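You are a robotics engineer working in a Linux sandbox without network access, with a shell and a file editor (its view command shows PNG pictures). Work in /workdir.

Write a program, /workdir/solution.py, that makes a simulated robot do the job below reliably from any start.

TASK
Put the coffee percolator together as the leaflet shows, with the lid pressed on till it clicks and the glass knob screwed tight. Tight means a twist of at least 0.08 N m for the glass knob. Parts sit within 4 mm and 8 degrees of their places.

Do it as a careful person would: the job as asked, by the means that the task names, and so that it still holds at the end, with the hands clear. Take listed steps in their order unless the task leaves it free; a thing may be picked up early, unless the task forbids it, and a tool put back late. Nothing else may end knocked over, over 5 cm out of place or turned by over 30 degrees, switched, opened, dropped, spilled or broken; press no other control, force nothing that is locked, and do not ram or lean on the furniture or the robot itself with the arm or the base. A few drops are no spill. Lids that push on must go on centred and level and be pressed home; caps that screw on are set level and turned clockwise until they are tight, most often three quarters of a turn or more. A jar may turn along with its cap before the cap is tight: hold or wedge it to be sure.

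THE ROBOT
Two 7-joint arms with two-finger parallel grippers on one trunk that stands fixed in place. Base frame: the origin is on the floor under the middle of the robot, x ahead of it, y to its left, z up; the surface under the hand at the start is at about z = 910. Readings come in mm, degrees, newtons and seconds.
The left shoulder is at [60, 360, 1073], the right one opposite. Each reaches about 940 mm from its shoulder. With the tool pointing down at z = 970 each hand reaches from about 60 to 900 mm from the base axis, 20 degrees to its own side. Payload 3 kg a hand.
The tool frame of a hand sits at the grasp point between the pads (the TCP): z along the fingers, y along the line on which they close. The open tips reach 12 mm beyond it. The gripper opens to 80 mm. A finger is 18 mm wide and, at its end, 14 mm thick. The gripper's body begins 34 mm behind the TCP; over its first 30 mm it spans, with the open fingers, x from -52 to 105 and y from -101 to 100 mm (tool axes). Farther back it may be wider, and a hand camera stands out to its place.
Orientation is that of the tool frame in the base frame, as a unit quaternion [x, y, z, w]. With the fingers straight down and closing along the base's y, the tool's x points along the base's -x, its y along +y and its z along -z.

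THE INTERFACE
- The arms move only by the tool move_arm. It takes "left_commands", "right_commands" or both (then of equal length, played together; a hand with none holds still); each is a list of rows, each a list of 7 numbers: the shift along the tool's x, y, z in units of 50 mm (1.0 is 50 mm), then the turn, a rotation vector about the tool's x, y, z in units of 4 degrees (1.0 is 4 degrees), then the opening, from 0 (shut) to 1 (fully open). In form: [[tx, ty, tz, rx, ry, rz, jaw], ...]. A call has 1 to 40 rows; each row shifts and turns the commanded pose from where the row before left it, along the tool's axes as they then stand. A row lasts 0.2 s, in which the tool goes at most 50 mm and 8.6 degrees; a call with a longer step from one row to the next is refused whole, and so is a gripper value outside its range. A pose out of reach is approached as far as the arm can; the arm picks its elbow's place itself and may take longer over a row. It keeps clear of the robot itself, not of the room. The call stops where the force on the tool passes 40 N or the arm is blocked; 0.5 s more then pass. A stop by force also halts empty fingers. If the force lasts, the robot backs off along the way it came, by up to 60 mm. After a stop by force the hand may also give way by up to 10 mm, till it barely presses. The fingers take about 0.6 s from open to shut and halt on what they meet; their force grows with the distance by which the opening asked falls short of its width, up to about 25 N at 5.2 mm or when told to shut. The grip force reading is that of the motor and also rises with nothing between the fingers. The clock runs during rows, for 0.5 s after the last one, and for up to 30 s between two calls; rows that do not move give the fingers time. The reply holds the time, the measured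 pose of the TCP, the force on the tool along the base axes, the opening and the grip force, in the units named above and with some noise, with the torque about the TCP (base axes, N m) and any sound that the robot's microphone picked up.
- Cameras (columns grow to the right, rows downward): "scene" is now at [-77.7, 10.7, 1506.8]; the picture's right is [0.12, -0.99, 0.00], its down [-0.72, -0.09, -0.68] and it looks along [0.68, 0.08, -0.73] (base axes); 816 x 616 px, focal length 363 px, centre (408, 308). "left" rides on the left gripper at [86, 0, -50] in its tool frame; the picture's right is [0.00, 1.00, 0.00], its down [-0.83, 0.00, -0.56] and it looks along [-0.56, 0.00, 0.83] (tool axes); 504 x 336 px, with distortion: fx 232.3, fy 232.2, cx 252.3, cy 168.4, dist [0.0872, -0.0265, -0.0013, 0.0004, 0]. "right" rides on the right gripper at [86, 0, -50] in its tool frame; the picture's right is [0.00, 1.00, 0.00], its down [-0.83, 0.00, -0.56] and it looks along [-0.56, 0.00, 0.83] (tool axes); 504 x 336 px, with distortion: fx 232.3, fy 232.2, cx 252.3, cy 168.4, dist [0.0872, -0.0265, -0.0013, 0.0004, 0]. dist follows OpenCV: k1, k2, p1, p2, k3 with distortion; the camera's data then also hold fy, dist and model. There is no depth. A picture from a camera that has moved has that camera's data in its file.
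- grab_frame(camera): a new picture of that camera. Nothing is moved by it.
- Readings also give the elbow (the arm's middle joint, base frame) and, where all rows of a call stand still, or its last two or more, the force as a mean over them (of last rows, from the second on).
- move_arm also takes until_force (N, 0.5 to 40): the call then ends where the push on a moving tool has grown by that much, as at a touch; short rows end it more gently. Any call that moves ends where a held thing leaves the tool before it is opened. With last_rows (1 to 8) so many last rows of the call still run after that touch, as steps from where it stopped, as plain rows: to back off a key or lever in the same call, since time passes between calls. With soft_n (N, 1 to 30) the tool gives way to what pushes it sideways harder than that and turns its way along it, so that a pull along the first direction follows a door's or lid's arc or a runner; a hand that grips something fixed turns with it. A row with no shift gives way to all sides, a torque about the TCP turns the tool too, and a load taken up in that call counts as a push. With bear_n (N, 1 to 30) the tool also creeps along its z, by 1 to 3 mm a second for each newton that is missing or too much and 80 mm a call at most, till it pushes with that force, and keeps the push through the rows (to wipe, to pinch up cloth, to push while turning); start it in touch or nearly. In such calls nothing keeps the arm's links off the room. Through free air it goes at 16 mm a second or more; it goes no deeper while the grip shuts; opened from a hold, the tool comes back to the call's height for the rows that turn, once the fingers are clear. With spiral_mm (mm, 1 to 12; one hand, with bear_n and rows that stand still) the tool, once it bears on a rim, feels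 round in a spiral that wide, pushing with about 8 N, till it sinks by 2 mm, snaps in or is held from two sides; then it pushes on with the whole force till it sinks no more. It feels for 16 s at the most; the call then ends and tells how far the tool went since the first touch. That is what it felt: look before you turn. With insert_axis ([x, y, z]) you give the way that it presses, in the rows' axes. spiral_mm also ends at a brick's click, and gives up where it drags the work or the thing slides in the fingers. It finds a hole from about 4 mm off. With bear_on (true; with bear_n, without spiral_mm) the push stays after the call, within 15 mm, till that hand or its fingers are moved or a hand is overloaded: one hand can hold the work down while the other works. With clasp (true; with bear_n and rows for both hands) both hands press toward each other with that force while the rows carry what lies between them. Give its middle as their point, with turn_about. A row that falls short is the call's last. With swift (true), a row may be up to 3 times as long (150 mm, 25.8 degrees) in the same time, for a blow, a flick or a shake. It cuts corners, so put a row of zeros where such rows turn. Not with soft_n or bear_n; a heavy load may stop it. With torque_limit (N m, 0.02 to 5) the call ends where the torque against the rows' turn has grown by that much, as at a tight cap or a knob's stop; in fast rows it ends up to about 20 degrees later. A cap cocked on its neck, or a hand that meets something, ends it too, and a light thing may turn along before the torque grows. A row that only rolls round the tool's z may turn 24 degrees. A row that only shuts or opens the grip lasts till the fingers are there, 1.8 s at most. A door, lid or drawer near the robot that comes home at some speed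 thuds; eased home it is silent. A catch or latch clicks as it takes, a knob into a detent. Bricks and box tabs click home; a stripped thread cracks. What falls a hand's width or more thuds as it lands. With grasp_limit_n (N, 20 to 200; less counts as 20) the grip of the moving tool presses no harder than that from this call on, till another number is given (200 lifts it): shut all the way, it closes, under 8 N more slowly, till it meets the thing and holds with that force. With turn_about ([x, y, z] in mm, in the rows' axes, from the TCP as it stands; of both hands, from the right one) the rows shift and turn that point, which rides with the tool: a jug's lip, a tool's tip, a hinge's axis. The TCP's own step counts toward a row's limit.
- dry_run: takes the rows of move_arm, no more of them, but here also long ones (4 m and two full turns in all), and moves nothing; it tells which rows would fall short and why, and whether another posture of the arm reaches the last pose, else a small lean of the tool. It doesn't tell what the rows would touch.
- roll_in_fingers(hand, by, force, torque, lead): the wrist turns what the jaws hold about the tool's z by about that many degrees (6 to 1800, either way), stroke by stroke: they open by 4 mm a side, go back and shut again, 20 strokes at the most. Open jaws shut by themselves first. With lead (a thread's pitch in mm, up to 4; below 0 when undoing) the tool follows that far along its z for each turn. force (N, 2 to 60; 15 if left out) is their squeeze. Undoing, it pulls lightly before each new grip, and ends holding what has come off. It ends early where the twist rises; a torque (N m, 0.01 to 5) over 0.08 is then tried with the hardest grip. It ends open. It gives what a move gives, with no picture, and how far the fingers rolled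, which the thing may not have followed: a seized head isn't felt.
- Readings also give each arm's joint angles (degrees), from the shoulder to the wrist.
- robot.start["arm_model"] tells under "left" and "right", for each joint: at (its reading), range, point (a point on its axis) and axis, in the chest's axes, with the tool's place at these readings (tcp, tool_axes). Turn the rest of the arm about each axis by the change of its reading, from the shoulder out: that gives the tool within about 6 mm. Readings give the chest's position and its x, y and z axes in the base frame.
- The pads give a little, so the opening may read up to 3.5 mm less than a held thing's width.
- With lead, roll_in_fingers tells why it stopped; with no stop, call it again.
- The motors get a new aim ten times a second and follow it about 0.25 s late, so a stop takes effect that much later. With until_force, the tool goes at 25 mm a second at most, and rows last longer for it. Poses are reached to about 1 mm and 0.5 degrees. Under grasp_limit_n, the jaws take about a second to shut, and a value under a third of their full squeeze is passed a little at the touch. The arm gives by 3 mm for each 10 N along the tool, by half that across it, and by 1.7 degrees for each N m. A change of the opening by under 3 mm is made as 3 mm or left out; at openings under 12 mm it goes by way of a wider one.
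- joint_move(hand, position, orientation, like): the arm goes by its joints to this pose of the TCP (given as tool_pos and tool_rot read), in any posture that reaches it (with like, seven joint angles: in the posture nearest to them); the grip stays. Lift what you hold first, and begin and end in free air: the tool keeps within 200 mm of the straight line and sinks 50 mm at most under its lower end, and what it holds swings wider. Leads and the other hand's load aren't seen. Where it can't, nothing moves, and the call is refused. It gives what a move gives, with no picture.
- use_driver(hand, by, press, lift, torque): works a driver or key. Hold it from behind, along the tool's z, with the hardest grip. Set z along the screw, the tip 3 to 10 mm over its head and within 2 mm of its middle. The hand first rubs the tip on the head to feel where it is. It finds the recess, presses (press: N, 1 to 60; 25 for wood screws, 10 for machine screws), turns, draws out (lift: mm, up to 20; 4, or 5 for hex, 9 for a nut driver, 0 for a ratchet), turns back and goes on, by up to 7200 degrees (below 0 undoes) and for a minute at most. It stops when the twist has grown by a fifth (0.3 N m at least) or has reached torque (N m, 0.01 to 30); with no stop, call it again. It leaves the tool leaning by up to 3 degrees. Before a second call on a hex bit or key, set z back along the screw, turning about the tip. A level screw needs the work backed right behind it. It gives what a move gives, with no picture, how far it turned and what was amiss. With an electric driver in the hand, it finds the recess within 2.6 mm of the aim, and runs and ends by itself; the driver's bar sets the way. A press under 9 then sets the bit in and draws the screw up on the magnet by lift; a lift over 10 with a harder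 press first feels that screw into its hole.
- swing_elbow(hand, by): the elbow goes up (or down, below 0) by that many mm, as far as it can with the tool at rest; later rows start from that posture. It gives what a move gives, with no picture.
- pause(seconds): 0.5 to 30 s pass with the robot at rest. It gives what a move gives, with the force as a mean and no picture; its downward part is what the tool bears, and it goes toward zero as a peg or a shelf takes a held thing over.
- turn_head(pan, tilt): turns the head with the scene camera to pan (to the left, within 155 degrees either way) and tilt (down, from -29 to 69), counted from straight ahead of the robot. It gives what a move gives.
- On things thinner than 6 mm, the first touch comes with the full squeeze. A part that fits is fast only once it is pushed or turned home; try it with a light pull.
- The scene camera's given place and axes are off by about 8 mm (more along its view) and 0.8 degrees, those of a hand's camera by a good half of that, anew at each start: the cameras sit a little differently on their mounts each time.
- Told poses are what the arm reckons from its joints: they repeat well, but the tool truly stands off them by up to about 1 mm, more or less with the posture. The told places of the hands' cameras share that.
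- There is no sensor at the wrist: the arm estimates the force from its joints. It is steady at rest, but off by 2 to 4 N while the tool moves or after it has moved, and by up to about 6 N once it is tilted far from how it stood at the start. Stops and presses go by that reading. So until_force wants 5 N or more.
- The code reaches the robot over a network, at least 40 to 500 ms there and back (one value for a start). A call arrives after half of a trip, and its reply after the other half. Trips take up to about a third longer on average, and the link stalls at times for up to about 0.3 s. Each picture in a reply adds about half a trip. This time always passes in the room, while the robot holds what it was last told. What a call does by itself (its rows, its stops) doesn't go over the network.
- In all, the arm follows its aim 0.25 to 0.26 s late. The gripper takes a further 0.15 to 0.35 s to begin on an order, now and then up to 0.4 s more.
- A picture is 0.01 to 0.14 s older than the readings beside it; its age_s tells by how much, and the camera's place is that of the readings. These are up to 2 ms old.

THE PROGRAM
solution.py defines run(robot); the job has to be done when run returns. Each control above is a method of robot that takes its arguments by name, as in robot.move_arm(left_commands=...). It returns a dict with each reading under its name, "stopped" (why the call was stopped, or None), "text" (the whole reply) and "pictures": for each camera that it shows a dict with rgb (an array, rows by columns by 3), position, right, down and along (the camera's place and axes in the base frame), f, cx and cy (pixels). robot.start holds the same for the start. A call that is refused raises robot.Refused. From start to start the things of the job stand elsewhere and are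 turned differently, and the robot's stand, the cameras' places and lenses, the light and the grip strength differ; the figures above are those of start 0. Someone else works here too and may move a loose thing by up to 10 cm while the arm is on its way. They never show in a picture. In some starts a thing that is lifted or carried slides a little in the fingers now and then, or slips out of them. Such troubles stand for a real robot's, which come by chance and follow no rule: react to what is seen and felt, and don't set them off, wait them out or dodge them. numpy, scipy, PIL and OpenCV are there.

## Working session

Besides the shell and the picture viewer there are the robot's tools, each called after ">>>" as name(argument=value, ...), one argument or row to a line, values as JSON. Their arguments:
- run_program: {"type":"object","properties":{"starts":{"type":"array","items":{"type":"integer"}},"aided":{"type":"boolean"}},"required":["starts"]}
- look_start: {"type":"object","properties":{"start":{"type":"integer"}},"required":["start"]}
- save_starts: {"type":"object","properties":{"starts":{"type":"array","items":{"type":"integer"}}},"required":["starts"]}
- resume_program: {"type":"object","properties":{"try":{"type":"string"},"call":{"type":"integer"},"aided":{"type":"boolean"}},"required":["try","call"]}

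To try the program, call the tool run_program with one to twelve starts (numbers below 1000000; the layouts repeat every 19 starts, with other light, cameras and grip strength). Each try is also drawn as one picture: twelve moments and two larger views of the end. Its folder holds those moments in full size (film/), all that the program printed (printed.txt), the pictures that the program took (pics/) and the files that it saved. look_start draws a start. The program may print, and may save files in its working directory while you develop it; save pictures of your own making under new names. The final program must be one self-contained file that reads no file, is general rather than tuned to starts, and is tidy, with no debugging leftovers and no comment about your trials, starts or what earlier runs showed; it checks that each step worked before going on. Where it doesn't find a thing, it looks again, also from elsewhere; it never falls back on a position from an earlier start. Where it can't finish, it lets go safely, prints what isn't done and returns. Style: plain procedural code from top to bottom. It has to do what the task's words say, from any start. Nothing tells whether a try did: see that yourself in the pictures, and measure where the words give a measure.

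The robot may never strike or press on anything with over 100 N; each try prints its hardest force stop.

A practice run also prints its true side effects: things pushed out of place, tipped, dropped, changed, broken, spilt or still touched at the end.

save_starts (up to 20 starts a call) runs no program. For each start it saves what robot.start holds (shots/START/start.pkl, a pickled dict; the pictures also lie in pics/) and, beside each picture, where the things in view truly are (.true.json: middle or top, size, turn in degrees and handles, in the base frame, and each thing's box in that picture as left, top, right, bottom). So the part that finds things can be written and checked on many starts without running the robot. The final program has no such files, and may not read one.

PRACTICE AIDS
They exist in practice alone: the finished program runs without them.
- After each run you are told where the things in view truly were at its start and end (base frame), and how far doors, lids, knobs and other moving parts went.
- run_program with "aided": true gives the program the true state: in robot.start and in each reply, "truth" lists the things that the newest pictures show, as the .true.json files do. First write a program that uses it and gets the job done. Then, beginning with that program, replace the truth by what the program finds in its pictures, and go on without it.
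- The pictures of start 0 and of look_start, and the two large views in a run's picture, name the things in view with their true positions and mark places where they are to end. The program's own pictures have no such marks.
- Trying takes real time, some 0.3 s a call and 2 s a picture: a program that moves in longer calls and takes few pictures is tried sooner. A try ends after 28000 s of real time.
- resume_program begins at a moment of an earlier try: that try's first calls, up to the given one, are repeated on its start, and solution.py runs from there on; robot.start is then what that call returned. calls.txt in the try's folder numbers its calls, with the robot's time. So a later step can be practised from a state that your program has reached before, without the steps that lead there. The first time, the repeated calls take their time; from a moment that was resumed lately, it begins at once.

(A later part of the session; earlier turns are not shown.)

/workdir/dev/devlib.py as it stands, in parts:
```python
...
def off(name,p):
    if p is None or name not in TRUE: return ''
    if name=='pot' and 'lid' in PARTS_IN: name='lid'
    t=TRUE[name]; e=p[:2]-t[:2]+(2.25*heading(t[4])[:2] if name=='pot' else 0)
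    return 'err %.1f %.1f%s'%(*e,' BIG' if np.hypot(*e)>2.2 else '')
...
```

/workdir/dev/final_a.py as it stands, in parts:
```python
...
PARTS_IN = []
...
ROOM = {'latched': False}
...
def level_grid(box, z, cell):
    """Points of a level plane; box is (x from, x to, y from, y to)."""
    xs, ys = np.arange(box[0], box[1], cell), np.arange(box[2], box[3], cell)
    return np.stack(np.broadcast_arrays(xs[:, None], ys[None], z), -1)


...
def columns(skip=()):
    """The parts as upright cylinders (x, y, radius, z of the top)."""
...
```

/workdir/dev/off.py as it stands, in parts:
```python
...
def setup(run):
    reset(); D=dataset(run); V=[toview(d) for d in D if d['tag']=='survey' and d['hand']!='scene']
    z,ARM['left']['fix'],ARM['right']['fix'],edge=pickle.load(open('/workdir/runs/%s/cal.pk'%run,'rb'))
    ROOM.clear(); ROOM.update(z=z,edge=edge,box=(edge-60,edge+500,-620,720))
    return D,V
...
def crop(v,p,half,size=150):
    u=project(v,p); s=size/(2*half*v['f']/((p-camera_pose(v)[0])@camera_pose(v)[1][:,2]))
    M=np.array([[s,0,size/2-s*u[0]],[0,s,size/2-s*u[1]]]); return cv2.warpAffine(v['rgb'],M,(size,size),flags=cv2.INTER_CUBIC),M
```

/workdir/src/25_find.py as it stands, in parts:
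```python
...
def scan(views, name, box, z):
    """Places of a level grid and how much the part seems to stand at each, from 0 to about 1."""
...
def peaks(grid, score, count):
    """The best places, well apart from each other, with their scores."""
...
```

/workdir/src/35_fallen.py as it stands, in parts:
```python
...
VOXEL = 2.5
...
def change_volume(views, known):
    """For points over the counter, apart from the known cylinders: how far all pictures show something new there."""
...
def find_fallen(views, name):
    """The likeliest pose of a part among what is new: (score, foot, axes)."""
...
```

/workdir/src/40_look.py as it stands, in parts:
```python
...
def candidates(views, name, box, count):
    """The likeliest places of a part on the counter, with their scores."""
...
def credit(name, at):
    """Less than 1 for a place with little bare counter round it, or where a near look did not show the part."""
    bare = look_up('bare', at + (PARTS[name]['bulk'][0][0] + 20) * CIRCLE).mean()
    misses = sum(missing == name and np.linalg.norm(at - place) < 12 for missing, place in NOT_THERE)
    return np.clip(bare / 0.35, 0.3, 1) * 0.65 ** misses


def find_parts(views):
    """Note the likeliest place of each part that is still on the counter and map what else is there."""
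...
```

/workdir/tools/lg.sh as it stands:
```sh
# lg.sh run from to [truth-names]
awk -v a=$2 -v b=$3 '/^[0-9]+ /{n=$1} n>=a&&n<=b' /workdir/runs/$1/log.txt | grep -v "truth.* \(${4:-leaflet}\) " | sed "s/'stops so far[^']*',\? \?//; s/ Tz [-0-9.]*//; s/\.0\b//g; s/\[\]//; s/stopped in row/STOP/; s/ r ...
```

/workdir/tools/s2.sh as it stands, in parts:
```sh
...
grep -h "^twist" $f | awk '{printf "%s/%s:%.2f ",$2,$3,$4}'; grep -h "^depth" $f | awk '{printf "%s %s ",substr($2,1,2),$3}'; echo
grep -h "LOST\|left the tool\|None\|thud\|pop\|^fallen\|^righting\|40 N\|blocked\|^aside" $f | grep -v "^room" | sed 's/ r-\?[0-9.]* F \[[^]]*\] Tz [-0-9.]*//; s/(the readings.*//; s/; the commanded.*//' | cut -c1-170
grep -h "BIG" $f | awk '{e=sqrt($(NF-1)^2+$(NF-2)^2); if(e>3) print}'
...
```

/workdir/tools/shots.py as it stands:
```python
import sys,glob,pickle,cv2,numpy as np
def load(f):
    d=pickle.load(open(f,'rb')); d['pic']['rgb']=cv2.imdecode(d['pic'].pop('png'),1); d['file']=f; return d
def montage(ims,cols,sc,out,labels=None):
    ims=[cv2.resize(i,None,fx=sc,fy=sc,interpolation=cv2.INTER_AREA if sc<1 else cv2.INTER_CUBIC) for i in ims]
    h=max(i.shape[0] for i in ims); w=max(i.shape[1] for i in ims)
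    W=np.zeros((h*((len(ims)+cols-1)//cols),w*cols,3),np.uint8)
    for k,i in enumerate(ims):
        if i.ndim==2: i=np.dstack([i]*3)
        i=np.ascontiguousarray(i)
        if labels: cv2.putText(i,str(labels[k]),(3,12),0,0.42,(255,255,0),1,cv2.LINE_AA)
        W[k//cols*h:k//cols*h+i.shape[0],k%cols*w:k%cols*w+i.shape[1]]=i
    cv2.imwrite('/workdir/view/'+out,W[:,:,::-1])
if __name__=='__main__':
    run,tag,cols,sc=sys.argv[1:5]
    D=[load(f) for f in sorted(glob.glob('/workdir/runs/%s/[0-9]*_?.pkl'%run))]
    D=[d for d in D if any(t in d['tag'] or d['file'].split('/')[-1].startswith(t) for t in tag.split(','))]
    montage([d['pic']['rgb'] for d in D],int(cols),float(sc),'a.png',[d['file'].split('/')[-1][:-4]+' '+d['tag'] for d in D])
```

>>> run_program(
  starts=[113,114,117,119],
  aided=true,
)

```text
start 113: the program ran to its end; ended at 680 s after 252 calls; force stops 0; side effects: none; picture: runs/043_start113/film.png
truly, at the start (base frame, mm): percolator pot middle [620.0, 110.0, 977.0], turned -102.0 degrees; pump stem middle [483.0, 127.0, 976.0], turned -62.0 degrees; basket spring middle [510.0, 244.0, 918.0], turned -151.0 degrees; coffee basket middle [634.0, 310.0, 933.0], turned -149.0 degrees; spreader plate middle [515.0, -68.0, 918.0], turned -91.0 degrees; percolator lid middle [511.0, -183.0, 925.0], turned -167.0 degrees; glass knob middle [630.0, -326.0, 925.0], turned -73.0 degrees; wednesday lid of the morning pill organizer middle [745.0, 220.0, 936.0], turned to -0.0 degrees (shut 0.0, open 110.0); thursday lid of the morning pill organizer middle [745.0, 184.0, 936.0], turned to -0.0 degrees (shut 0.0, open 110.0); tuesday lid of the morning pill organizer middle [745.0, 256.0, 936.0], turned to -0.0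 degrees (shut 0.0, open 110.0); friday lid of the morning pill organizer middle [745.0, 148.0, 936.0], turned to -0.0 degrees (shut 0.0, open 110.0); monday lid of the morning pill organizer middle [745.0, 292.0, 936.0], turned to -0.0 degrees (shut 0.0, open 110.0); saturday lid of the morning pill organizer middle [745.0, 112.0, 936.0], turned to -0.0 degrees (shut 0.0, open 110.0); morning pill organizer middle [750.0, 220.0, 922.0], turned -90.0 degrees; sunday lid of the morning pill organizer middle [745.0, 328.0, 936.0], turned to -0.0 degrees (shut 0.0, open 110.0); pink tablet middle [820.0, 150.0, 913.0], turned -50.0 degrees
truly, at the end (base frame, mm): percolator pot middle [637.0, 77.0, 977.0], turned -103.0 degrees; pump stem middle [638.0, 80.0, 980.0], turned 151.0 degrees; coffee basket middle [638.0, 80.0, 1002.0], turned -30.0 degrees; spreader plate middle [515.0, -68.0, 918.0], turned -91.0 degrees; percolator lid middle [511.0, -183.0, 925.0], turned -167.0 degrees; glass knob middle [630.0, -326.0, 925.0], turned -73.0 degrees; percolator leaflet middle [567.0, 625.0, 1043.0], turned -87.0 degrees; salad plate middle [545.0, -660.0, 921.0], turned -90.0 degrees
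truly, parts that move: wednesday lid of the morning pill organizer turns from 0 (shut) to 110 (open) degrees: -0 at the start, -0 to -0 on the way, -0 at the end; thursday lid of the morning pill organizer turns from 0 (shut) to 110 (open) degrees: -0 at the start, -0 to -0 on the way, -0 at the end; tuesday lid of the morning pill organizer turns from 0 (shut) to 110 (open) degrees: -0 at the start, -0 to -0 on the way, -0 at the end; friday lid of the morning pill organizer turns from 0 (shut) to 110 (open) degrees: -0 at the start, -0 to -0 on the way, -0 at the end; monday lid of the morning pill organizer turns from 0 (shut) to 110 (open) degrees: -0 at the start, -0 to -0 on the way, -0 at the end; saturday lid of the morning pill organizer turns from 0 (shut) to 110 (open) degrees: -0 at the start, -0 to -0 on the way, -0 at the end; sunday lid of the morning pill organizer turns from 0 (shut) to 110 (open) degrees: -0 at the start, -0 to -0 on the way, -0 at the end; thermometer button slides from 0 (shut) to 4 (open) mm: -0 at the start, -0 to -0 on the way, -0 at the end
spring rest [525.0, 176.0, 917.0, 90, -163.0] True
basket rest [564.0, 261.0, 945.0, 90, -113.0] True

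start 114: the program ran to its end; ended at 711 s after 312 calls; force stops 0; side effects: none; picture: runs/043_start114/film.png
truly, at the start (base frame, mm): percolator pot middle [608.0, 112.0, 977.0], turned -87.0 degrees; pump stem middle [489.0, 153.0, 976.0], turned -97.0 degrees; basket spring middle [600.0, 417.0, 918.0], turned 87.0 degrees; coffee basket middle [558.0, 308.0, 933.0], turned 37.0 degrees; spreader plate middle [465.0, 24.0, 918.0], turned 37.0 degrees; percolator lid middle [631.0, -68.0, 925.0], turned -105.0 degrees; glass knob middle [526.0, -175.0, 925.0], turned -79.0 degrees; probe thermometer middle [740.0, -75.0, 920.0], turned -90.0 degrees; thermometer button middle [740.0, 14.0, 933.0], slid to -0.0 (shut 0.0, open 4.0); orange half middle [765.0, -250.0, 928.0], turned -90.0 degrees; saturday lid of the morning pill organizer middle [745.0, 162.0, 936.0], turned to -0.0 degrees (shut 0.0, open 110.0); orange half middle [780.0, -350.0, 928.0], turned -90.0 degrees; cream pitcher middle [906.0, -72.0, 960.0], turned -140.0 degrees
truly, at the end (base frame, mm): percolator pot middle [608.0, 112.0, 977.0], turned -87.0 degrees; pump stem middle [609.0, 115.0, 980.0], turned 130.0 degrees; basket spring middle [641.0, 352.0, 917.0], turned -4.0 degrees; coffee basket middle [510.0, 335.0, 933.0], turned -85.0 degrees; spreader plate middle [465.0, 24.0, 918.0], turned 37.0 degrees; percolator lid middle [631.0, -68.0, 925.0], turned -105.0 degrees; glass knob middle [526.0, -175.0, 925.0], turned -79.0 degrees; percolator leaflet middle [580.0, 684.0, 1043.0], turned -87.0 degrees; salad plate middle [545.0, -610.0, 921.0], turned -90.0 degrees
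truly, parts that move: thermometer button slides from 0 (shut) to 4 (open) mm: -0 at the start, -0 to -0 on the way, -0 at the end; saturday lid of the morning pill organizer turns from 0 (shut) to 110 (open) degrees: -0 at the start, -0 to -0 on the way, -0 at the end; friday lid of the morning pill organizer turns from 0 (shut) to 110 (open) degrees: -0 at the start, -0 to -0 on the way, -0 at the end; thursday lid of the morning pill organizer turns from 0 (shut) to 110 (open) degrees: -0 at the start, -0 to -0 on the way, -0 at the end; wednesday lid of the morning pill organizer turns from 0 (shut) to 110 (open) degrees: -0 at the start, -0 to -0 on the way, -0 at the end; tuesday lid of the morning pill organizer turns from 0 (shut) to 110 (open) degrees: -0 at the start, -0 to -0 on the way, -0 at the end; monday lid of the morning pill organizer turns from 0 (shut) to 110 (open) degrees: -0 at the start, -0 to -0 on the way, -0 at the end; sunday lid of the morning pill organizer turns from 0 (shut) to 110 (open) degrees: -0 at the start, -0 to -0 on the way, -0 at the end
spring rest [641.0, 352.0, 917.0, 90, -4.0] True
Not done the spring would not go into its place

start 117: the program ran to its end; ended at 625 s after 241 calls; force stops 0; side effects: none; picture: runs/043_start117/film.png
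truly, at the start (base frame, mm): percolator pot middle [634.0, -3.0, 977.0], turned -102.0 degrees; pump stem middle [544.0, 162.0, 976.0], turned -34.0 degrees; basket spring middle [498.0, 75.0, 918.0], turned 40.0 degrees; coffee basket middle [566.0, 296.0, 933.0], turned 14.0 degrees; spreader plate middle [489.0, -53.0, 918.0], turned -11.0 degrees; percolator lid middle [615.0, -227.0, 925.0], turned 91.0 degrees; glass knob middle [486.0, -338.0, 925.0], turned -23.0 degrees; orange half middle [765.0, -350.0, 928.0], turned -90.0 degrees; probe thermometer middle [740.0, -175.0, 920.0], turned -90.0 degrees; orange half middle [780.0, -450.0, 928.0], turned -90.0 degrees; friday lid of the morning pill organizer middle [745.0, 98.0, 936.0], turned to -0.0 degrees (shut 0.0, open 110.0); thursday lid of the morning pill organizer middle [745.0, 134.0, 936.0], turned to -0.0 degrees (shut 0.0, open 110.0)
truly, at the end (base frame, mm): percolator pot middle [634.0, -3.0, 977.0], turned -102.0 degrees; pump stem middle [635.0, -1.0, 980.0], turned -133.0 degrees; basket spring middle [654.0, 218.0, 917.0], turned 148.0 degrees; coffee basket middle [566.0, 296.0, 933.0], turned 14.0 degrees; spreader plate middle [489.0, -53.0, 918.0], turned -11.0 degrees; percolator lid middle [615.0, -227.0, 925.0], turned 91.0 degrees; glass knob middle [486.0, -338.0, 925.0], turned -23.0 degrees; percolator leaflet middle [582.0, 591.0, 1043.0], turned -95.0 degrees
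truly, parts that move: friday lid of the morning pill organizer turns from 0 (shut) to 110 (open) degrees: -0 at the start, -0 to -0 on the way, -0 at the end; thursday lid of the morning pill organizer turns from 0 (shut) to 110 (open) degrees: -0 at the start, -0 to -0 on the way, -0 at the end; wednesday lid of the morning pill organizer turns from 0 (shut) to 110 (open) degrees: -0 at the start, -0 to -0 on the way, -0 at the end; tuesday lid of the morning pill organizer turns from 0 (shut) to 110 (open) degrees: -0 at the start, -0 to -0 on the way, -0 at the end; monday lid of the morning pill organizer turns from 0 (shut) to 110 (open) degrees: -0 at the start, -0 to -0 on the way, -0 at the end; saturday lid of the morning pill organizer turns from 0 (shut) to 110 (open) degrees: -0 at the start, -0 to -0 on the way, -0 at the end; sunday lid of the morning pill organizer turns from 0 (shut) to 110 (open) degrees: -0 at the start, -0 to -0 on the way, -0 at the end; mixer head turns from 0 (shut) to 50 (open) degrees: -0 at the start, -0 to -0 on the way, -0 at the end
spring rest [654.0, 218.0, 917.0, 90, 148.0] True
Not done the spring was not found in a pose that the hands can take it from

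start 119: the program ran to its end; ended at 922 s after 362 calls; force stops 0; side effects: none; picture: runs/043_start119/film.png
truly, at the start (base frame, mm): percolator pot middle [615.0, 116.0, 977.0], turned -90.0 degrees; pump stem middle [496.0, 243.0, 976.0], turned 87.0 degrees; basket spring middle [614.0, -44.0, 918.0], turned -161.0 degrees; coffee basket middle [668.0, 319.0, 933.0], turned 8.0 degrees; spreader plate middle [502.0, -37.0, 918.0], turned 84.0 degrees; percolator lid middle [610.0, -171.0, 925.0], turned -112.0 degrees; glass knob middle [499.0, 131.0, 925.0], turned 29.0 degrees; tuesday lid of the morning pill organizer middle [745.0, 306.0, 936.0], turned to -0.0 degrees (shut 0.0, open 110.0); monday lid of the morning pill organizer middle [745.0, 342.0, 936.0], turned to -0.0 degrees (shut 0.0, open 110.0); wednesday lid of the morning pill organizer middle [745.0, 270.0, 936.0], turned to -0.0 degrees (shut 0.0, open 110.0); sunday lid of the morning pill organizer middle [745.0, 378.0, 936.0], turned to -0.0 degrees (shut 0.0, open 110.0); thursday lid of the morning pill organizer middle [745.0, 234.0, 936.0], turned to -0.0 degrees (shut 0.0, open 110.0); friday lid of the morning pill organizer middle [745.0, 198.0, 936.0], turned to -0.0 degrees (shut 0.0, open 110.0); morning pill organizer middle [750.0, 270.0, 922.0], turned -90.0 degrees; saturday lid of the morning pill organizer middle [745.0, 162.0, 936.0], turned to -0.0 degrees (shut 0.0, open 110.0); orange half middle [765.0, -250.0, 928.0], turned -90.0 degrees
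truly, at the end (base frame, mm): percolator pot middle [615.0, 116.0, 977.0], turned -90.0 degrees; pump stem middle [617.0, 118.0, 980.0], turned -26.0 degrees; coffee basket middle [616.0, 118.0, 1002.0], turned 74.0 degrees; spreader plate middle [502.0, -37.0, 918.0], turned 84.0 degrees; percolator lid middle [610.0, -171.0, 925.0], turned -112.0 degrees; glass knob middle [499.0, 131.0, 925.0], turned 29.0 degrees; salad plate middle [545.0, -610.0, 921.0], turned -90.0 degrees
truly, parts that move: tuesday lid of the morning pill organizer turns from 0 (shut) to 110 (open) degrees: -0 at the start, -0 to -0 on the way, -0 at the end; monday lid of the morning pill organizer turns from 0 (shut) to 110 (open) degrees: -0 at the start, -0 to -0 on the way, -0 at the end; wednesday lid of the morning pill organizer turns from 0 (shut) to 110 (open) degrees: -0 at the start, -0 to -0 on the way, -0 at the end; sunday lid of the morning pill organizer turns from 0 (shut) to 110 (open) degrees: -0 at the start, -0 to -0 on the way, -0 at the end; thursday lid of the morning pill organizer turns from 0 (shut) to 110 (open) degrees: -0 at the start, -0 to -0 on the way, -0 at the end; friday lid of the morning pill organizer turns from 0 (shut) to 110 (open) degrees: -0 at the start, -0 to -0 on the way, -0 at the end; saturday lid of the morning pill organizer turns from 0 (shut) to 110 (open) degrees: -0 at the start, -0 to -0 on the way, -0 at the end; thermometer button slides from 0 (shut) to 4 (open) mm: -0 at the start, -0 to -0 on the way, -0 at the end
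spring rest [595.0, -319.0, 917.0, 90, -134.0] True
basket rest [530.0, 340.0, 933.0, 0, -156.0] False
```

```bash
cd /workdir && for s in 113 114 117 119; do echo "== $s"; grep "^LAID\|^grasp\|^rests\|^fallen\|^righting\|^aside\|LOST\|thud\|^collar\|^room.*\[\|truth.* \(spring\|basket\) \|stopped in" runs/043_start$s/log.txt | sed 's/ r-\?[0-9.]* F \[[^]]*\] Tz [-0-9.]*//; s/(the readings.*//; s/; the commanded.*//; s/stopped in row/STOP/;s/(.* hand): the force on the tool changed.*//; s/\.0\b//g' | cut -c1-130 | awk '/LAID/{p=1} p' | head -42; done
```

```text
== 113
LAID spring
   truth 072_l spring [525, 176, 917, 90, -163] [907, 926]
rests spring 0.18 [524.5 177.5 916.2] [-3.1  9.5  0. ]
room 578 269 [637.   80.  909.2]
grasp spring 238 left [523.9 179.3 926.  -72.   28. ] False
righting -45 -19.849242404917504 -12.937515279447476
aside spring 6 [456.  215.  909.2] [455.9 208.4 929.  -95.1 -45. ]
grasp spring 3 left [456.  215.  923.2 -80.1   0. ] True
   truth 146_l spring [457, 212, 918, 0, -118] [910, 926]
   truth 154_l spring [591, 77, 1129, 0, 147] [1121, 1137]
   truth 156_l spring [638, 81, 1062, 0, 146] [1054, 1070]
   truth 158_l spring [637, 80, 1025, 0, 146] [1017, 1033]
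   truth 162_l spring [637, 80, 972, 0, 146] [964, 980]
collar -0.15
LAID basket
   truth 180_l basket [564, 261, 945, 90, -113] [901, 989]
fallen basket [38.  38.  38.  38.  23.3 38.  38.  38. ] [563.6 262.1 909.2 -22.5  89.5]
rests basket 0.23 [563.4 261.2 945.2] [-9.1  4.1  0. ]
grasp basket 62 left [ 543.6  270.   947.7 -204.   -52. ] False
righting 38 -44.211688586218315 -43.211688586218315
aside basket 7 [484.  185.  909.2] [483.7 187.3 953.4 -82.4  38. ]
230 move l [484.3, 187.2, 954.7] y-82 t38.1 w 13.2 t 629.5 {'until_force': 6} ["STOP 10 
grasp basket 4 left [484.  185.  950.2 -67.4   0. ] True
   truth 235_l basket [485, 185, 933, 0, 78] [910, 955]
   truth 243_l basket [583, 77, 1117, 0, -30] [1094, 1139]
   truth 245_l basket [638, 81, 1077, 0, -30] [1054, 1100]
   truth 247_l spring [639, 81, 972, 0, 146] [964, 980]
   truth 247_l basket [638, 80, 1013, 0, -30] [990, 1035]
   truth 251_l spring [638, 81, 972, 0, 146] [964, 980]
   truth 251_l basket [638, 80, 1002, 0, -30] [980, 1025]
== 114
LAID spring
   truth 073_l spring [641, 352, 917, 90, -4] [907, 926]
   truth 111_l basket [571, 366, 933, 0, 36] [910, 955]
rests spring 0.18 [641.  352.5 916.1] [ 0.3 10.   0. ]
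grasp spring 482 left [641.  353.3 924.8  88.  -12. ] False
grasp spring 572 left [641.  351.1 925.5  88.   20. ] False
aside basket 5 [510.  335.  909.1] [510.  334.9 950.   71.8   0. ]
127 move l [510.1, 334.7, 950.1] y72 t-0 w 14 t 314.5 {'until_force': 6} ["STOP 10 
grasp spring 486 left [641.  353.3 924.8  88.  -12. ] False
   truth 132_l basket [510, 335, 933, 0, 33] [910, 955]
aside basket 4 [510.  335.  909.1] [509.9 334.6 949.9  71.8  -0. ]
140 move l [509.8, 334.9, 949.7] y72 t0 w 14 t 342.3 {'until_force': 6} ["STOP 10 
grasp spring 486 left [641.  353.3 924.8  88.  -12. ] False
   truth 145_l basket [510, 335, 933, 0, 153] [910, 955]
aside basket 4 [510.  335.  909.1] [510.  335.1 950.1  71.8   0. ]
153 move l [510.9, 335.8, 952.9] y72 t0.1 w 13.2 t 370.1 {'until_force': 6} ["STOP 9 
grasp spring 486 left [641.  353.3 924.8  88.  -12. ] False
   truth 158_l basket [510, 335, 933, 0, -86] [910, 955]
aside basket 4 [510.  335.  909.1] [509.9 334.8 950.2  71.8   0. ]
166 move l [510.5, 334.1, 950.3] y72 t0.1 w 14 t 397.8 {'until_force': 6} ["STOP 10 
grasp spring 486 left [641.  353.3 924.8  88.  -12. ] False
   truth 171_l basket [511, 334, 933, 0, 34] [910, 955]
aside basket 4 [510.  335.  909.1] [510.2 335.6 950.   71.8   0. ]
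179 move l [510.7, 335.1, 950] y71 t0 w 14 t 425.1 {'until_force': 6} ["STOP 10 
grasp spring 486 left [641.  353.3 924.8  88.  -12. ] False
   truth 184_l basket [511, 334, 933, 0, 154] [910, 955]
aside basket 4 [510.  335.  909.1] [510.  334.9 949.9  71.8   0. ]
grasp spring 486 left [641.  353.3 924.8  88.  -12. ] False
   truth 197_l basket [511, 335, 933, 0, -86] [910, 955]
aside basket 4 [510.  335.  909.1] [510.1 335.2 950.1  71.8   0. ]
205 move l [510.9, 334.7, 949.6] y72 t0.1 w 14 t 481.4 {'until_force': 6} ["STOP 10 
grasp spring 486 left [641.  353.3 924.8  88.  -12. ] False
   truth 210_l basket [511, 335, 933, 0, 35] [910, 955]
aside basket 4 [510.  335.  909.1] [510.1 335.2 950.1  71.8   0. ]
218 move l [510.7, 335.3, 950.1] y72 t0.2 w 14 t 509.7 {'until_force': 6} ["STOP 10 
grasp spring 486 left [641.  353.3 924.8  88.  -12. ] False
   truth 223_l basket [511, 335, 933, 0, 154] [910, 955]
aside basket 4 [510.  335.  909.1] [509.9 334.8 950.   71.8   0. ]
231 move l [510.3, 335.1, 949.6] y72 t0.1 w 13.5 t 537.6 {'until_force': 6} ["STOP 11 
grasp spring 486 left [641.  353.3 924.8  88.  -12. ] False
   truth 236_l basket [511, 335, 933, 0, -86] [910, 955]
aside basket 4 [510.  335.  909.1] [510.  335.1 949.8  71.8   0.1]
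== 117
LAID spring
   truth 072_l spring [654, 218, 917, 90, 148] [907, 926]
rests spring 0.14 [819.5 319.  917.6] [ 0.3 10.   0. ]
grasp spring 353 left [819.5 318.7 925.2 -92.   -4. ] False
== 119
LAID spring
   truth 073_l spring [595, -319, 917, 90, -134] [907, 926]
rests spring 0.14 [ 596.5 -320.5  916.9] [-7.2  6.9  0. ]
grasp spring 239 right [ 595.5 -319.5  926.3  -44.    20. ] False
righting -45 -19.849242404917504 -14.253193165506312
aside spring 6 [ 595.  -340.   909.9] [ 597.3 -335.7  929.8   62.1  -45. ]
121 move r [596.9, -327.5, 966.5] y8 t-12 w 0 t 317.1  ['STOP 11 (right hand): the held thing left the tool
LOST spring
   truth 127_l spring [533, -345, 917, 90, -157] [907, 926]
   truth 159_r spring [468, -308, 917, 90, -150] [907, 926]
   truth 161_r spring [465, -306, 917, 90, -149] [907, 926]
rests spring 0.03 [ 541.5 -342.   916.9] [2.4 9.7 0. ]
grasp spring 237 right [ 541.  -343.8  926.8   76.    28. ] False
rests spring 0.19 [ 465.  -305.   916.9] [-5.6  8.3  0. ]
grasp spring 236 right [ 463.9 -303.4  926.8  -56.    28. ] False
righting -45 -19.849242404917504 -12.719983821690448
aside spring 4 [ 460.  -325.   909.9] [ 463.1 -318.9  929.8   65.   -45. ]
grasp spring 3 right [ 460.  -325.   923.9   65.     0. ] True
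   truth 233_r spring [459, -322, 918, 180, -1] [910, 926]
   truth 241_r spring [572, 109, 1128, 180, 124] [1120, 1136]
   truth 243_r spring [617, 118, 1061, 180, 124] [1053, 1069]
   truth 245_r spring [617, 119, 1024, 180, 124] [1016, 1032]
   truth 249_r spring [617, 119, 972, 180, 123] [964, 980]
collar 0.31
LAID basket
   truth 268_l basket [530, 340, 933, 0, -156] [910, 955]
grasp basket 4 left [529.5 341.5 950.9 -62.3   0. ] True
307 move l [529.8, 340.9, 1121.1] y-63 t0.1 w 0 t 787  ['heard: thud', 'STOP 5 (left hand): the held thing left the tool
LOST basket
   truth 313_l basket [503, 329, 933, 0, -170] [910, 955]
grasp basket 4 left [502.5 329.5 950.9 -63.9   0. ] True
   truth 353_l basket [563, 111, 1112, 0, 75] [1090, 1135]
   truth 355_l basket [618, 118, 1072, 0, 75] [1049, 1095]
   truth 357_l spring [618, 118, 972, 180, 124] [964, 980]
   truth 357_l basket [618, 118, 1007, 0, 75] [984, 1030]
   truth 361_l spring [617, 118, 972, 180, 124] [964, 980]
   truth 361_l basket [616, 118, 1002, 0, 74] [980, 1025]
```

```bash
cd /workdir && grep "^found" runs/043_start117/log.txt | sed "s/.*'spring'/spring/"; cat > dev/t46.py <<'E'
exec(open('/workdir/dev/off.py').read())
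D,V=setup('043_start117'); print(len(V)); ROOM['first']=V[:14]; PARTS_IN[:]=['stem']
t=np.array(V[-1]['d']['TRUE']['spring'][:3])
for k in (14,28):
    W=V[k:k+14]; sc=find_parts(W)
    print([(a[:2].round().tolist(),round(float(s),2),round(float(credit('spring',a)),2)) for a,s in candidates(W,'spring',(ROOM['edge']-60,ROOM['edge']+460,-560,640),8)])
W=V[14:28]
ims=[crop(v,t,45,130)[0] for v in W]; f=np.array([819.5,319,917]); ims+=[crop(v,f,45,130)[0] for v in W[:6]]
cv2.imwrite('/workdir/dev/out.png',np.vstack([np.hstack(ims[:10]),np.hstack(ims[10:20])])[...,::-1])
E
python dev/t46.py
```

```text
spring: ([498.0, 76.0], 0.74)}
spring: ([820.0, 316.0], 0.46)}
spring: ([652.0, 217.0], 0.35)}
spring: ([446.0, 354.0], 0.34)}
spring: ([820.0, 318.0], 0.34)}
spring: ([652.0, 216.0], 0.33)}
84
[([820.0, 316.0], 0.46, 1.0), ([444.0, 356.0], 0.35, 1.0), ([810.0, 109.0], 0.35, 1.0), ([444.0, 286.0], 0.35, 1.0), ([444.0, -76.0], 0.31, 1.0), ([652.0, 217.0], 0.31, 1.0), ([766.0, 388.0], 0.3, 1.0), ([666.0, 556.0], 0.29, 0.3)]
[([820.0, 320.0], 0.49, 1.0), ([652.0, 217.0], 0.35, 1.0), ([444.0, 356.0], 0.34, 1.0), ([444.0, 284.0], 0.32, 1.0), ([809.0, 109.0], 0.32, 1.0), ([668.0, -548.0], 0.31, 1.0), ([766.0, 388.0], 0.31, 1.0), ([748.0, 412.0], 0.29, 1.0)]
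```

View /workdir/dev/out.png

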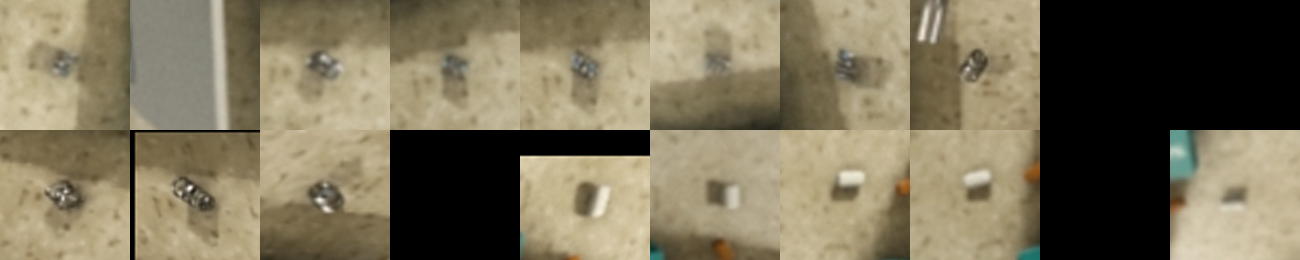

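```bash
cd /workdir && cat > dev/t47.py <<'E'
exec(open('/workdir/dev/off.py').read())
for run in sys.argv[1:]:
    D,V=setup(run); ROOM['first']=V[:14]; W=V[14:28]; PARTS_IN[:]=['stem'] if run[:3]=='043' else []
    t=np.array(W[-1]['d']['TRUE']['spring'][:3]); sc=find_parts(W)
    vol=change_volume(W,columns(skip=['spring'])); new=cv2.GaussianBlur(vol[:,:,1:6].mean(2),(0,0),1.5); g=level_grid(ROOM['box'],ROOM['z'],VOXEL)
    at=lambda a: new[np.linalg.norm(g-a,axis=-1)<5].max()
    box=(ROOM['edge']-60,ROOM['edge']+460,-560,640); g1,s1=scan(ROOM['first'],'spring',box,ROOM['z'])
    print(run,'change peaks',[(int(np.linalg.norm((a-t)[:2])),round(float(s),2)) for a,s in peaks(g,new,4)])
    print('    ',[(int(np.linalg.norm((a-t)[:2])),round(float(s*credit('spring',a)),2),round(float(at(a)),2),round(float(s1[np.linalg.norm(g1-a,axis=-1)<5].max()),2)) for a,s in candidates(W,'spring',box,5)])
E
OMP_NUM_THREADS=1 python dev/t47.py 039_start113 039_start114 039_start117 043_start113 043_start114 > /tmp/a.txt 2>&1 & OMP_NUM_THREADS=1 python dev/t47.py 039_start119 043_start117 043_start119 039_start121 > /tmp/b.txt 2>&1; wait; cat /tmp/a.txt /tmp/b.txt
```

```text
039_start113 change peaks [(3, 0.6), (214, 0.37), (181, 0.35), (404, 0.34)]
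     [(1, 0.7, 0.58, 0.26), (322, 0.4, 0.17, 0.62), (349, 0.11, 0.28, 0.35), (395, 0.11, 0.3, 0.31), (380, 0.1, 0.26, 0.28)]
039_start114 change peaks [(1, 0.47), (733, 0.26), (749, 0.25), (713, 0.23)]
     [(2, 0.8, 0.47, 0.07), (157, 0.37, 0.18, 0.36), (432, 0.33, 0.17, 0.27), (324, 0.3, 0.17, 0.31), (264, 0.31, 0.18, 0.23)]
039_start117 change peaks [(1, 0.78), (112, 0.4), (475, 0.33), (99, 0.31)]
     [(5, 0.63, 0.78, 0.01), (448, 0.48, 0.15, 0.76), (114, 0.34, 0.16, 0.39), (323, 0.31, 0.16, 0.36), (343, 0.31, 0.15, 0.51)]
043_start113 change peaks [(1, 0.62), (17, 0.3), (17, 0.26), (18, 0.25)]
     [(3, 0.7, 0.62, 0.04), (725, 0.47, 0.16, 0.45), (448, 0.12, 0.19, 0.36), (407, 0.12, 0.16, 0.42), (353, 0.35, 0.16, 0.63)]
043_start114 change peaks [(3, 0.7), (16, 0.28), (225, 0.24), (206, 0.24)]
     [(4, 0.68, 0.7, 0.06), (881, 0.46, 0.16, 0.47), (901, 0.23, 0.16, 0.46), (875, 0.43, 0.17, 0.43), (200, 0.37, 0.23, 0.25)]
039_start119 change peaks [(3, 0.7), (233, 0.35), (700, 0.33), (716, 0.32)]
     [(2, 0.56, 0.7, 0.01), (240, 0.42, 0.19, 0.41), (230, 0.42, 0.23, 0.38), (316, 0.33, 0.18, 0.51), (832, 0.31, 0.16, 0.3)]
043_start117 change peaks [(5, 0.69), (13, 0.35), (23, 0.29), (811, 0.25)]
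     [(192, 0.46, 0.16, 0.87), (251, 0.35, 0.15, 0.35), (190, 0.35, 0.15, 0.49), (220, 0.35, 0.17, 0.32), (360, 0.31, 0.17, 0.3)]
043_start119 change peaks [(1, 0.69), (16, 0.29), (560, 0.24), (925, 0.21)]
     [(0, 0.59, 0.69, 0.03), (209, 0.42, 0.16, 0.4), (201, 0.4, 0.18, 0.4), (941, 0.37, 0.16, 0.37), (566, 0.35, 0.17, 0.48)]
039_start121 change peaks [(0, 0.71), (124, 0.37), (800, 0.36), (747, 0.32)]
     [(2, 0.94, 0.71, 0.02), (172, 0.58, 0.26, 0.54), (170, 0.45, 0.19, 0.49), (888, 0.39, 0.16, 0.38), (235, 0.11, 0.2, 0.37)]
```

```bash
cd /workdir && cat > dev/t47.py <<'E'
exec(open('/workdir/dev/off.py').read())
def log(*a):
    if a[0]=='fallen': print('   ',*a)
for run in sys.argv[1:]:
    D,V=setup(run); ROOM['first']=V[:14]; W=V[14:28]; PARTS_IN[:]=['stem'] if run[:3]=='043' else []
    t=np.array(W[-1]['d']['TRUE']['spring'][:3]); sc=find_parts(W)
    s,foot,axes=find_fallen(W,'spring'); print(run,round(s,2),foot+8*axes[:,2]-t)
E
OMP_NUM_THREADS=1 python dev/t47.py 039_start113 039_start114 039_start117 043_start113 043_start114 037_start111 > /tmp/a.txt 2>&1 & OMP_NUM_THREADS=1 python dev/t47.py 039_start119 043_start117 043_start119 039_start121 038_start112 > /tmp/b.txt 2>&1; wait; cat /tmp/a.txt /tmp/b.txt
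```

```text
    fallen spring [56.02 32.48 29.37 30.17 32.84 32.57 32.85 32.55] [526.46 242.21 910.5  -80.21 170.55]
039_start113 0.56 [2.46 1.21 1.4 ]
    fallen spring [43.62 27.7  27.99 27.99 27.8  28.02 43.62 43.62] [558.14 335.36 909.13 110.79 157.22]
039_start114 0.44 [ 0.14 -0.64  0.9 ]
    fallen spring [77.38 50.33 50.33 50.34 50.33 50.32 77.39 77.37] [ 475.26   34.57  909.9  -163.64   90.  ]
039_start117 0.77 [ 0.26  0.57 -1.09]
    fallen spring [61.84 61.83 61.83 61.83 61.84 61.82 21.6  61.84] [524.63 177.04 909.28  20.5    0.28]
043_start113 0.62 [-0.37  1.04 -0.7 ]
    fallen spring [68.83 68.83 68.81 68.83 68.84 68.82 22.88 68.84] [639.35 353.4  909.16 -10.8    0.03]
043_start114 0.69 [-1.65  1.4  -0.84]
    fallen spring [48.14 48.15 48.16 48.15 51.57 46.32 47.84 48.14] [ 611.51 -104.53  912.3   183.9   179.65]
037_start111 0.52 [-41.49 -50.53 -52.66]
    fallen spring [69.37 69.38 32.57 32.56 32.56 69.37 32.57 32.56] [ 546.32 -288.44  910.    144.58    0.22]
039_start119 0.69 [0.32 2.56 0.02]
    fallen spring [67.89 67.88 67.89 67.88 67.88 67.89 67.89 21.32] [ 652.12  218.63  910.57 -116.37   89.99]
043_start117 0.68 [-1.88  0.63 -0.43]
    fallen spring [68.83 68.84 68.83 68.82 68.84 68.84 68.83 17.96] [ 595.25 -318.07  909.95  -41.03   75.75]
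043_start119 0.69 [0.25 0.93 0.48]
    fallen spring [72.2  72.19 33.5  72.2  72.2  36.81 72.2  33.5 ] [ 684.97 -310.45  909.87  113.83    0.81]
039_start121 0.72 [-0.03 -0.45 -1.04]
    fallen spring [30.78 44.7  44.71 44.7  30.78 44.7  30.78 44.7 ] [ 669.97  261.25  909.58 -101.99    0.06]
038_start112 0.45 [ 19.97 259.25  -1.41]
```

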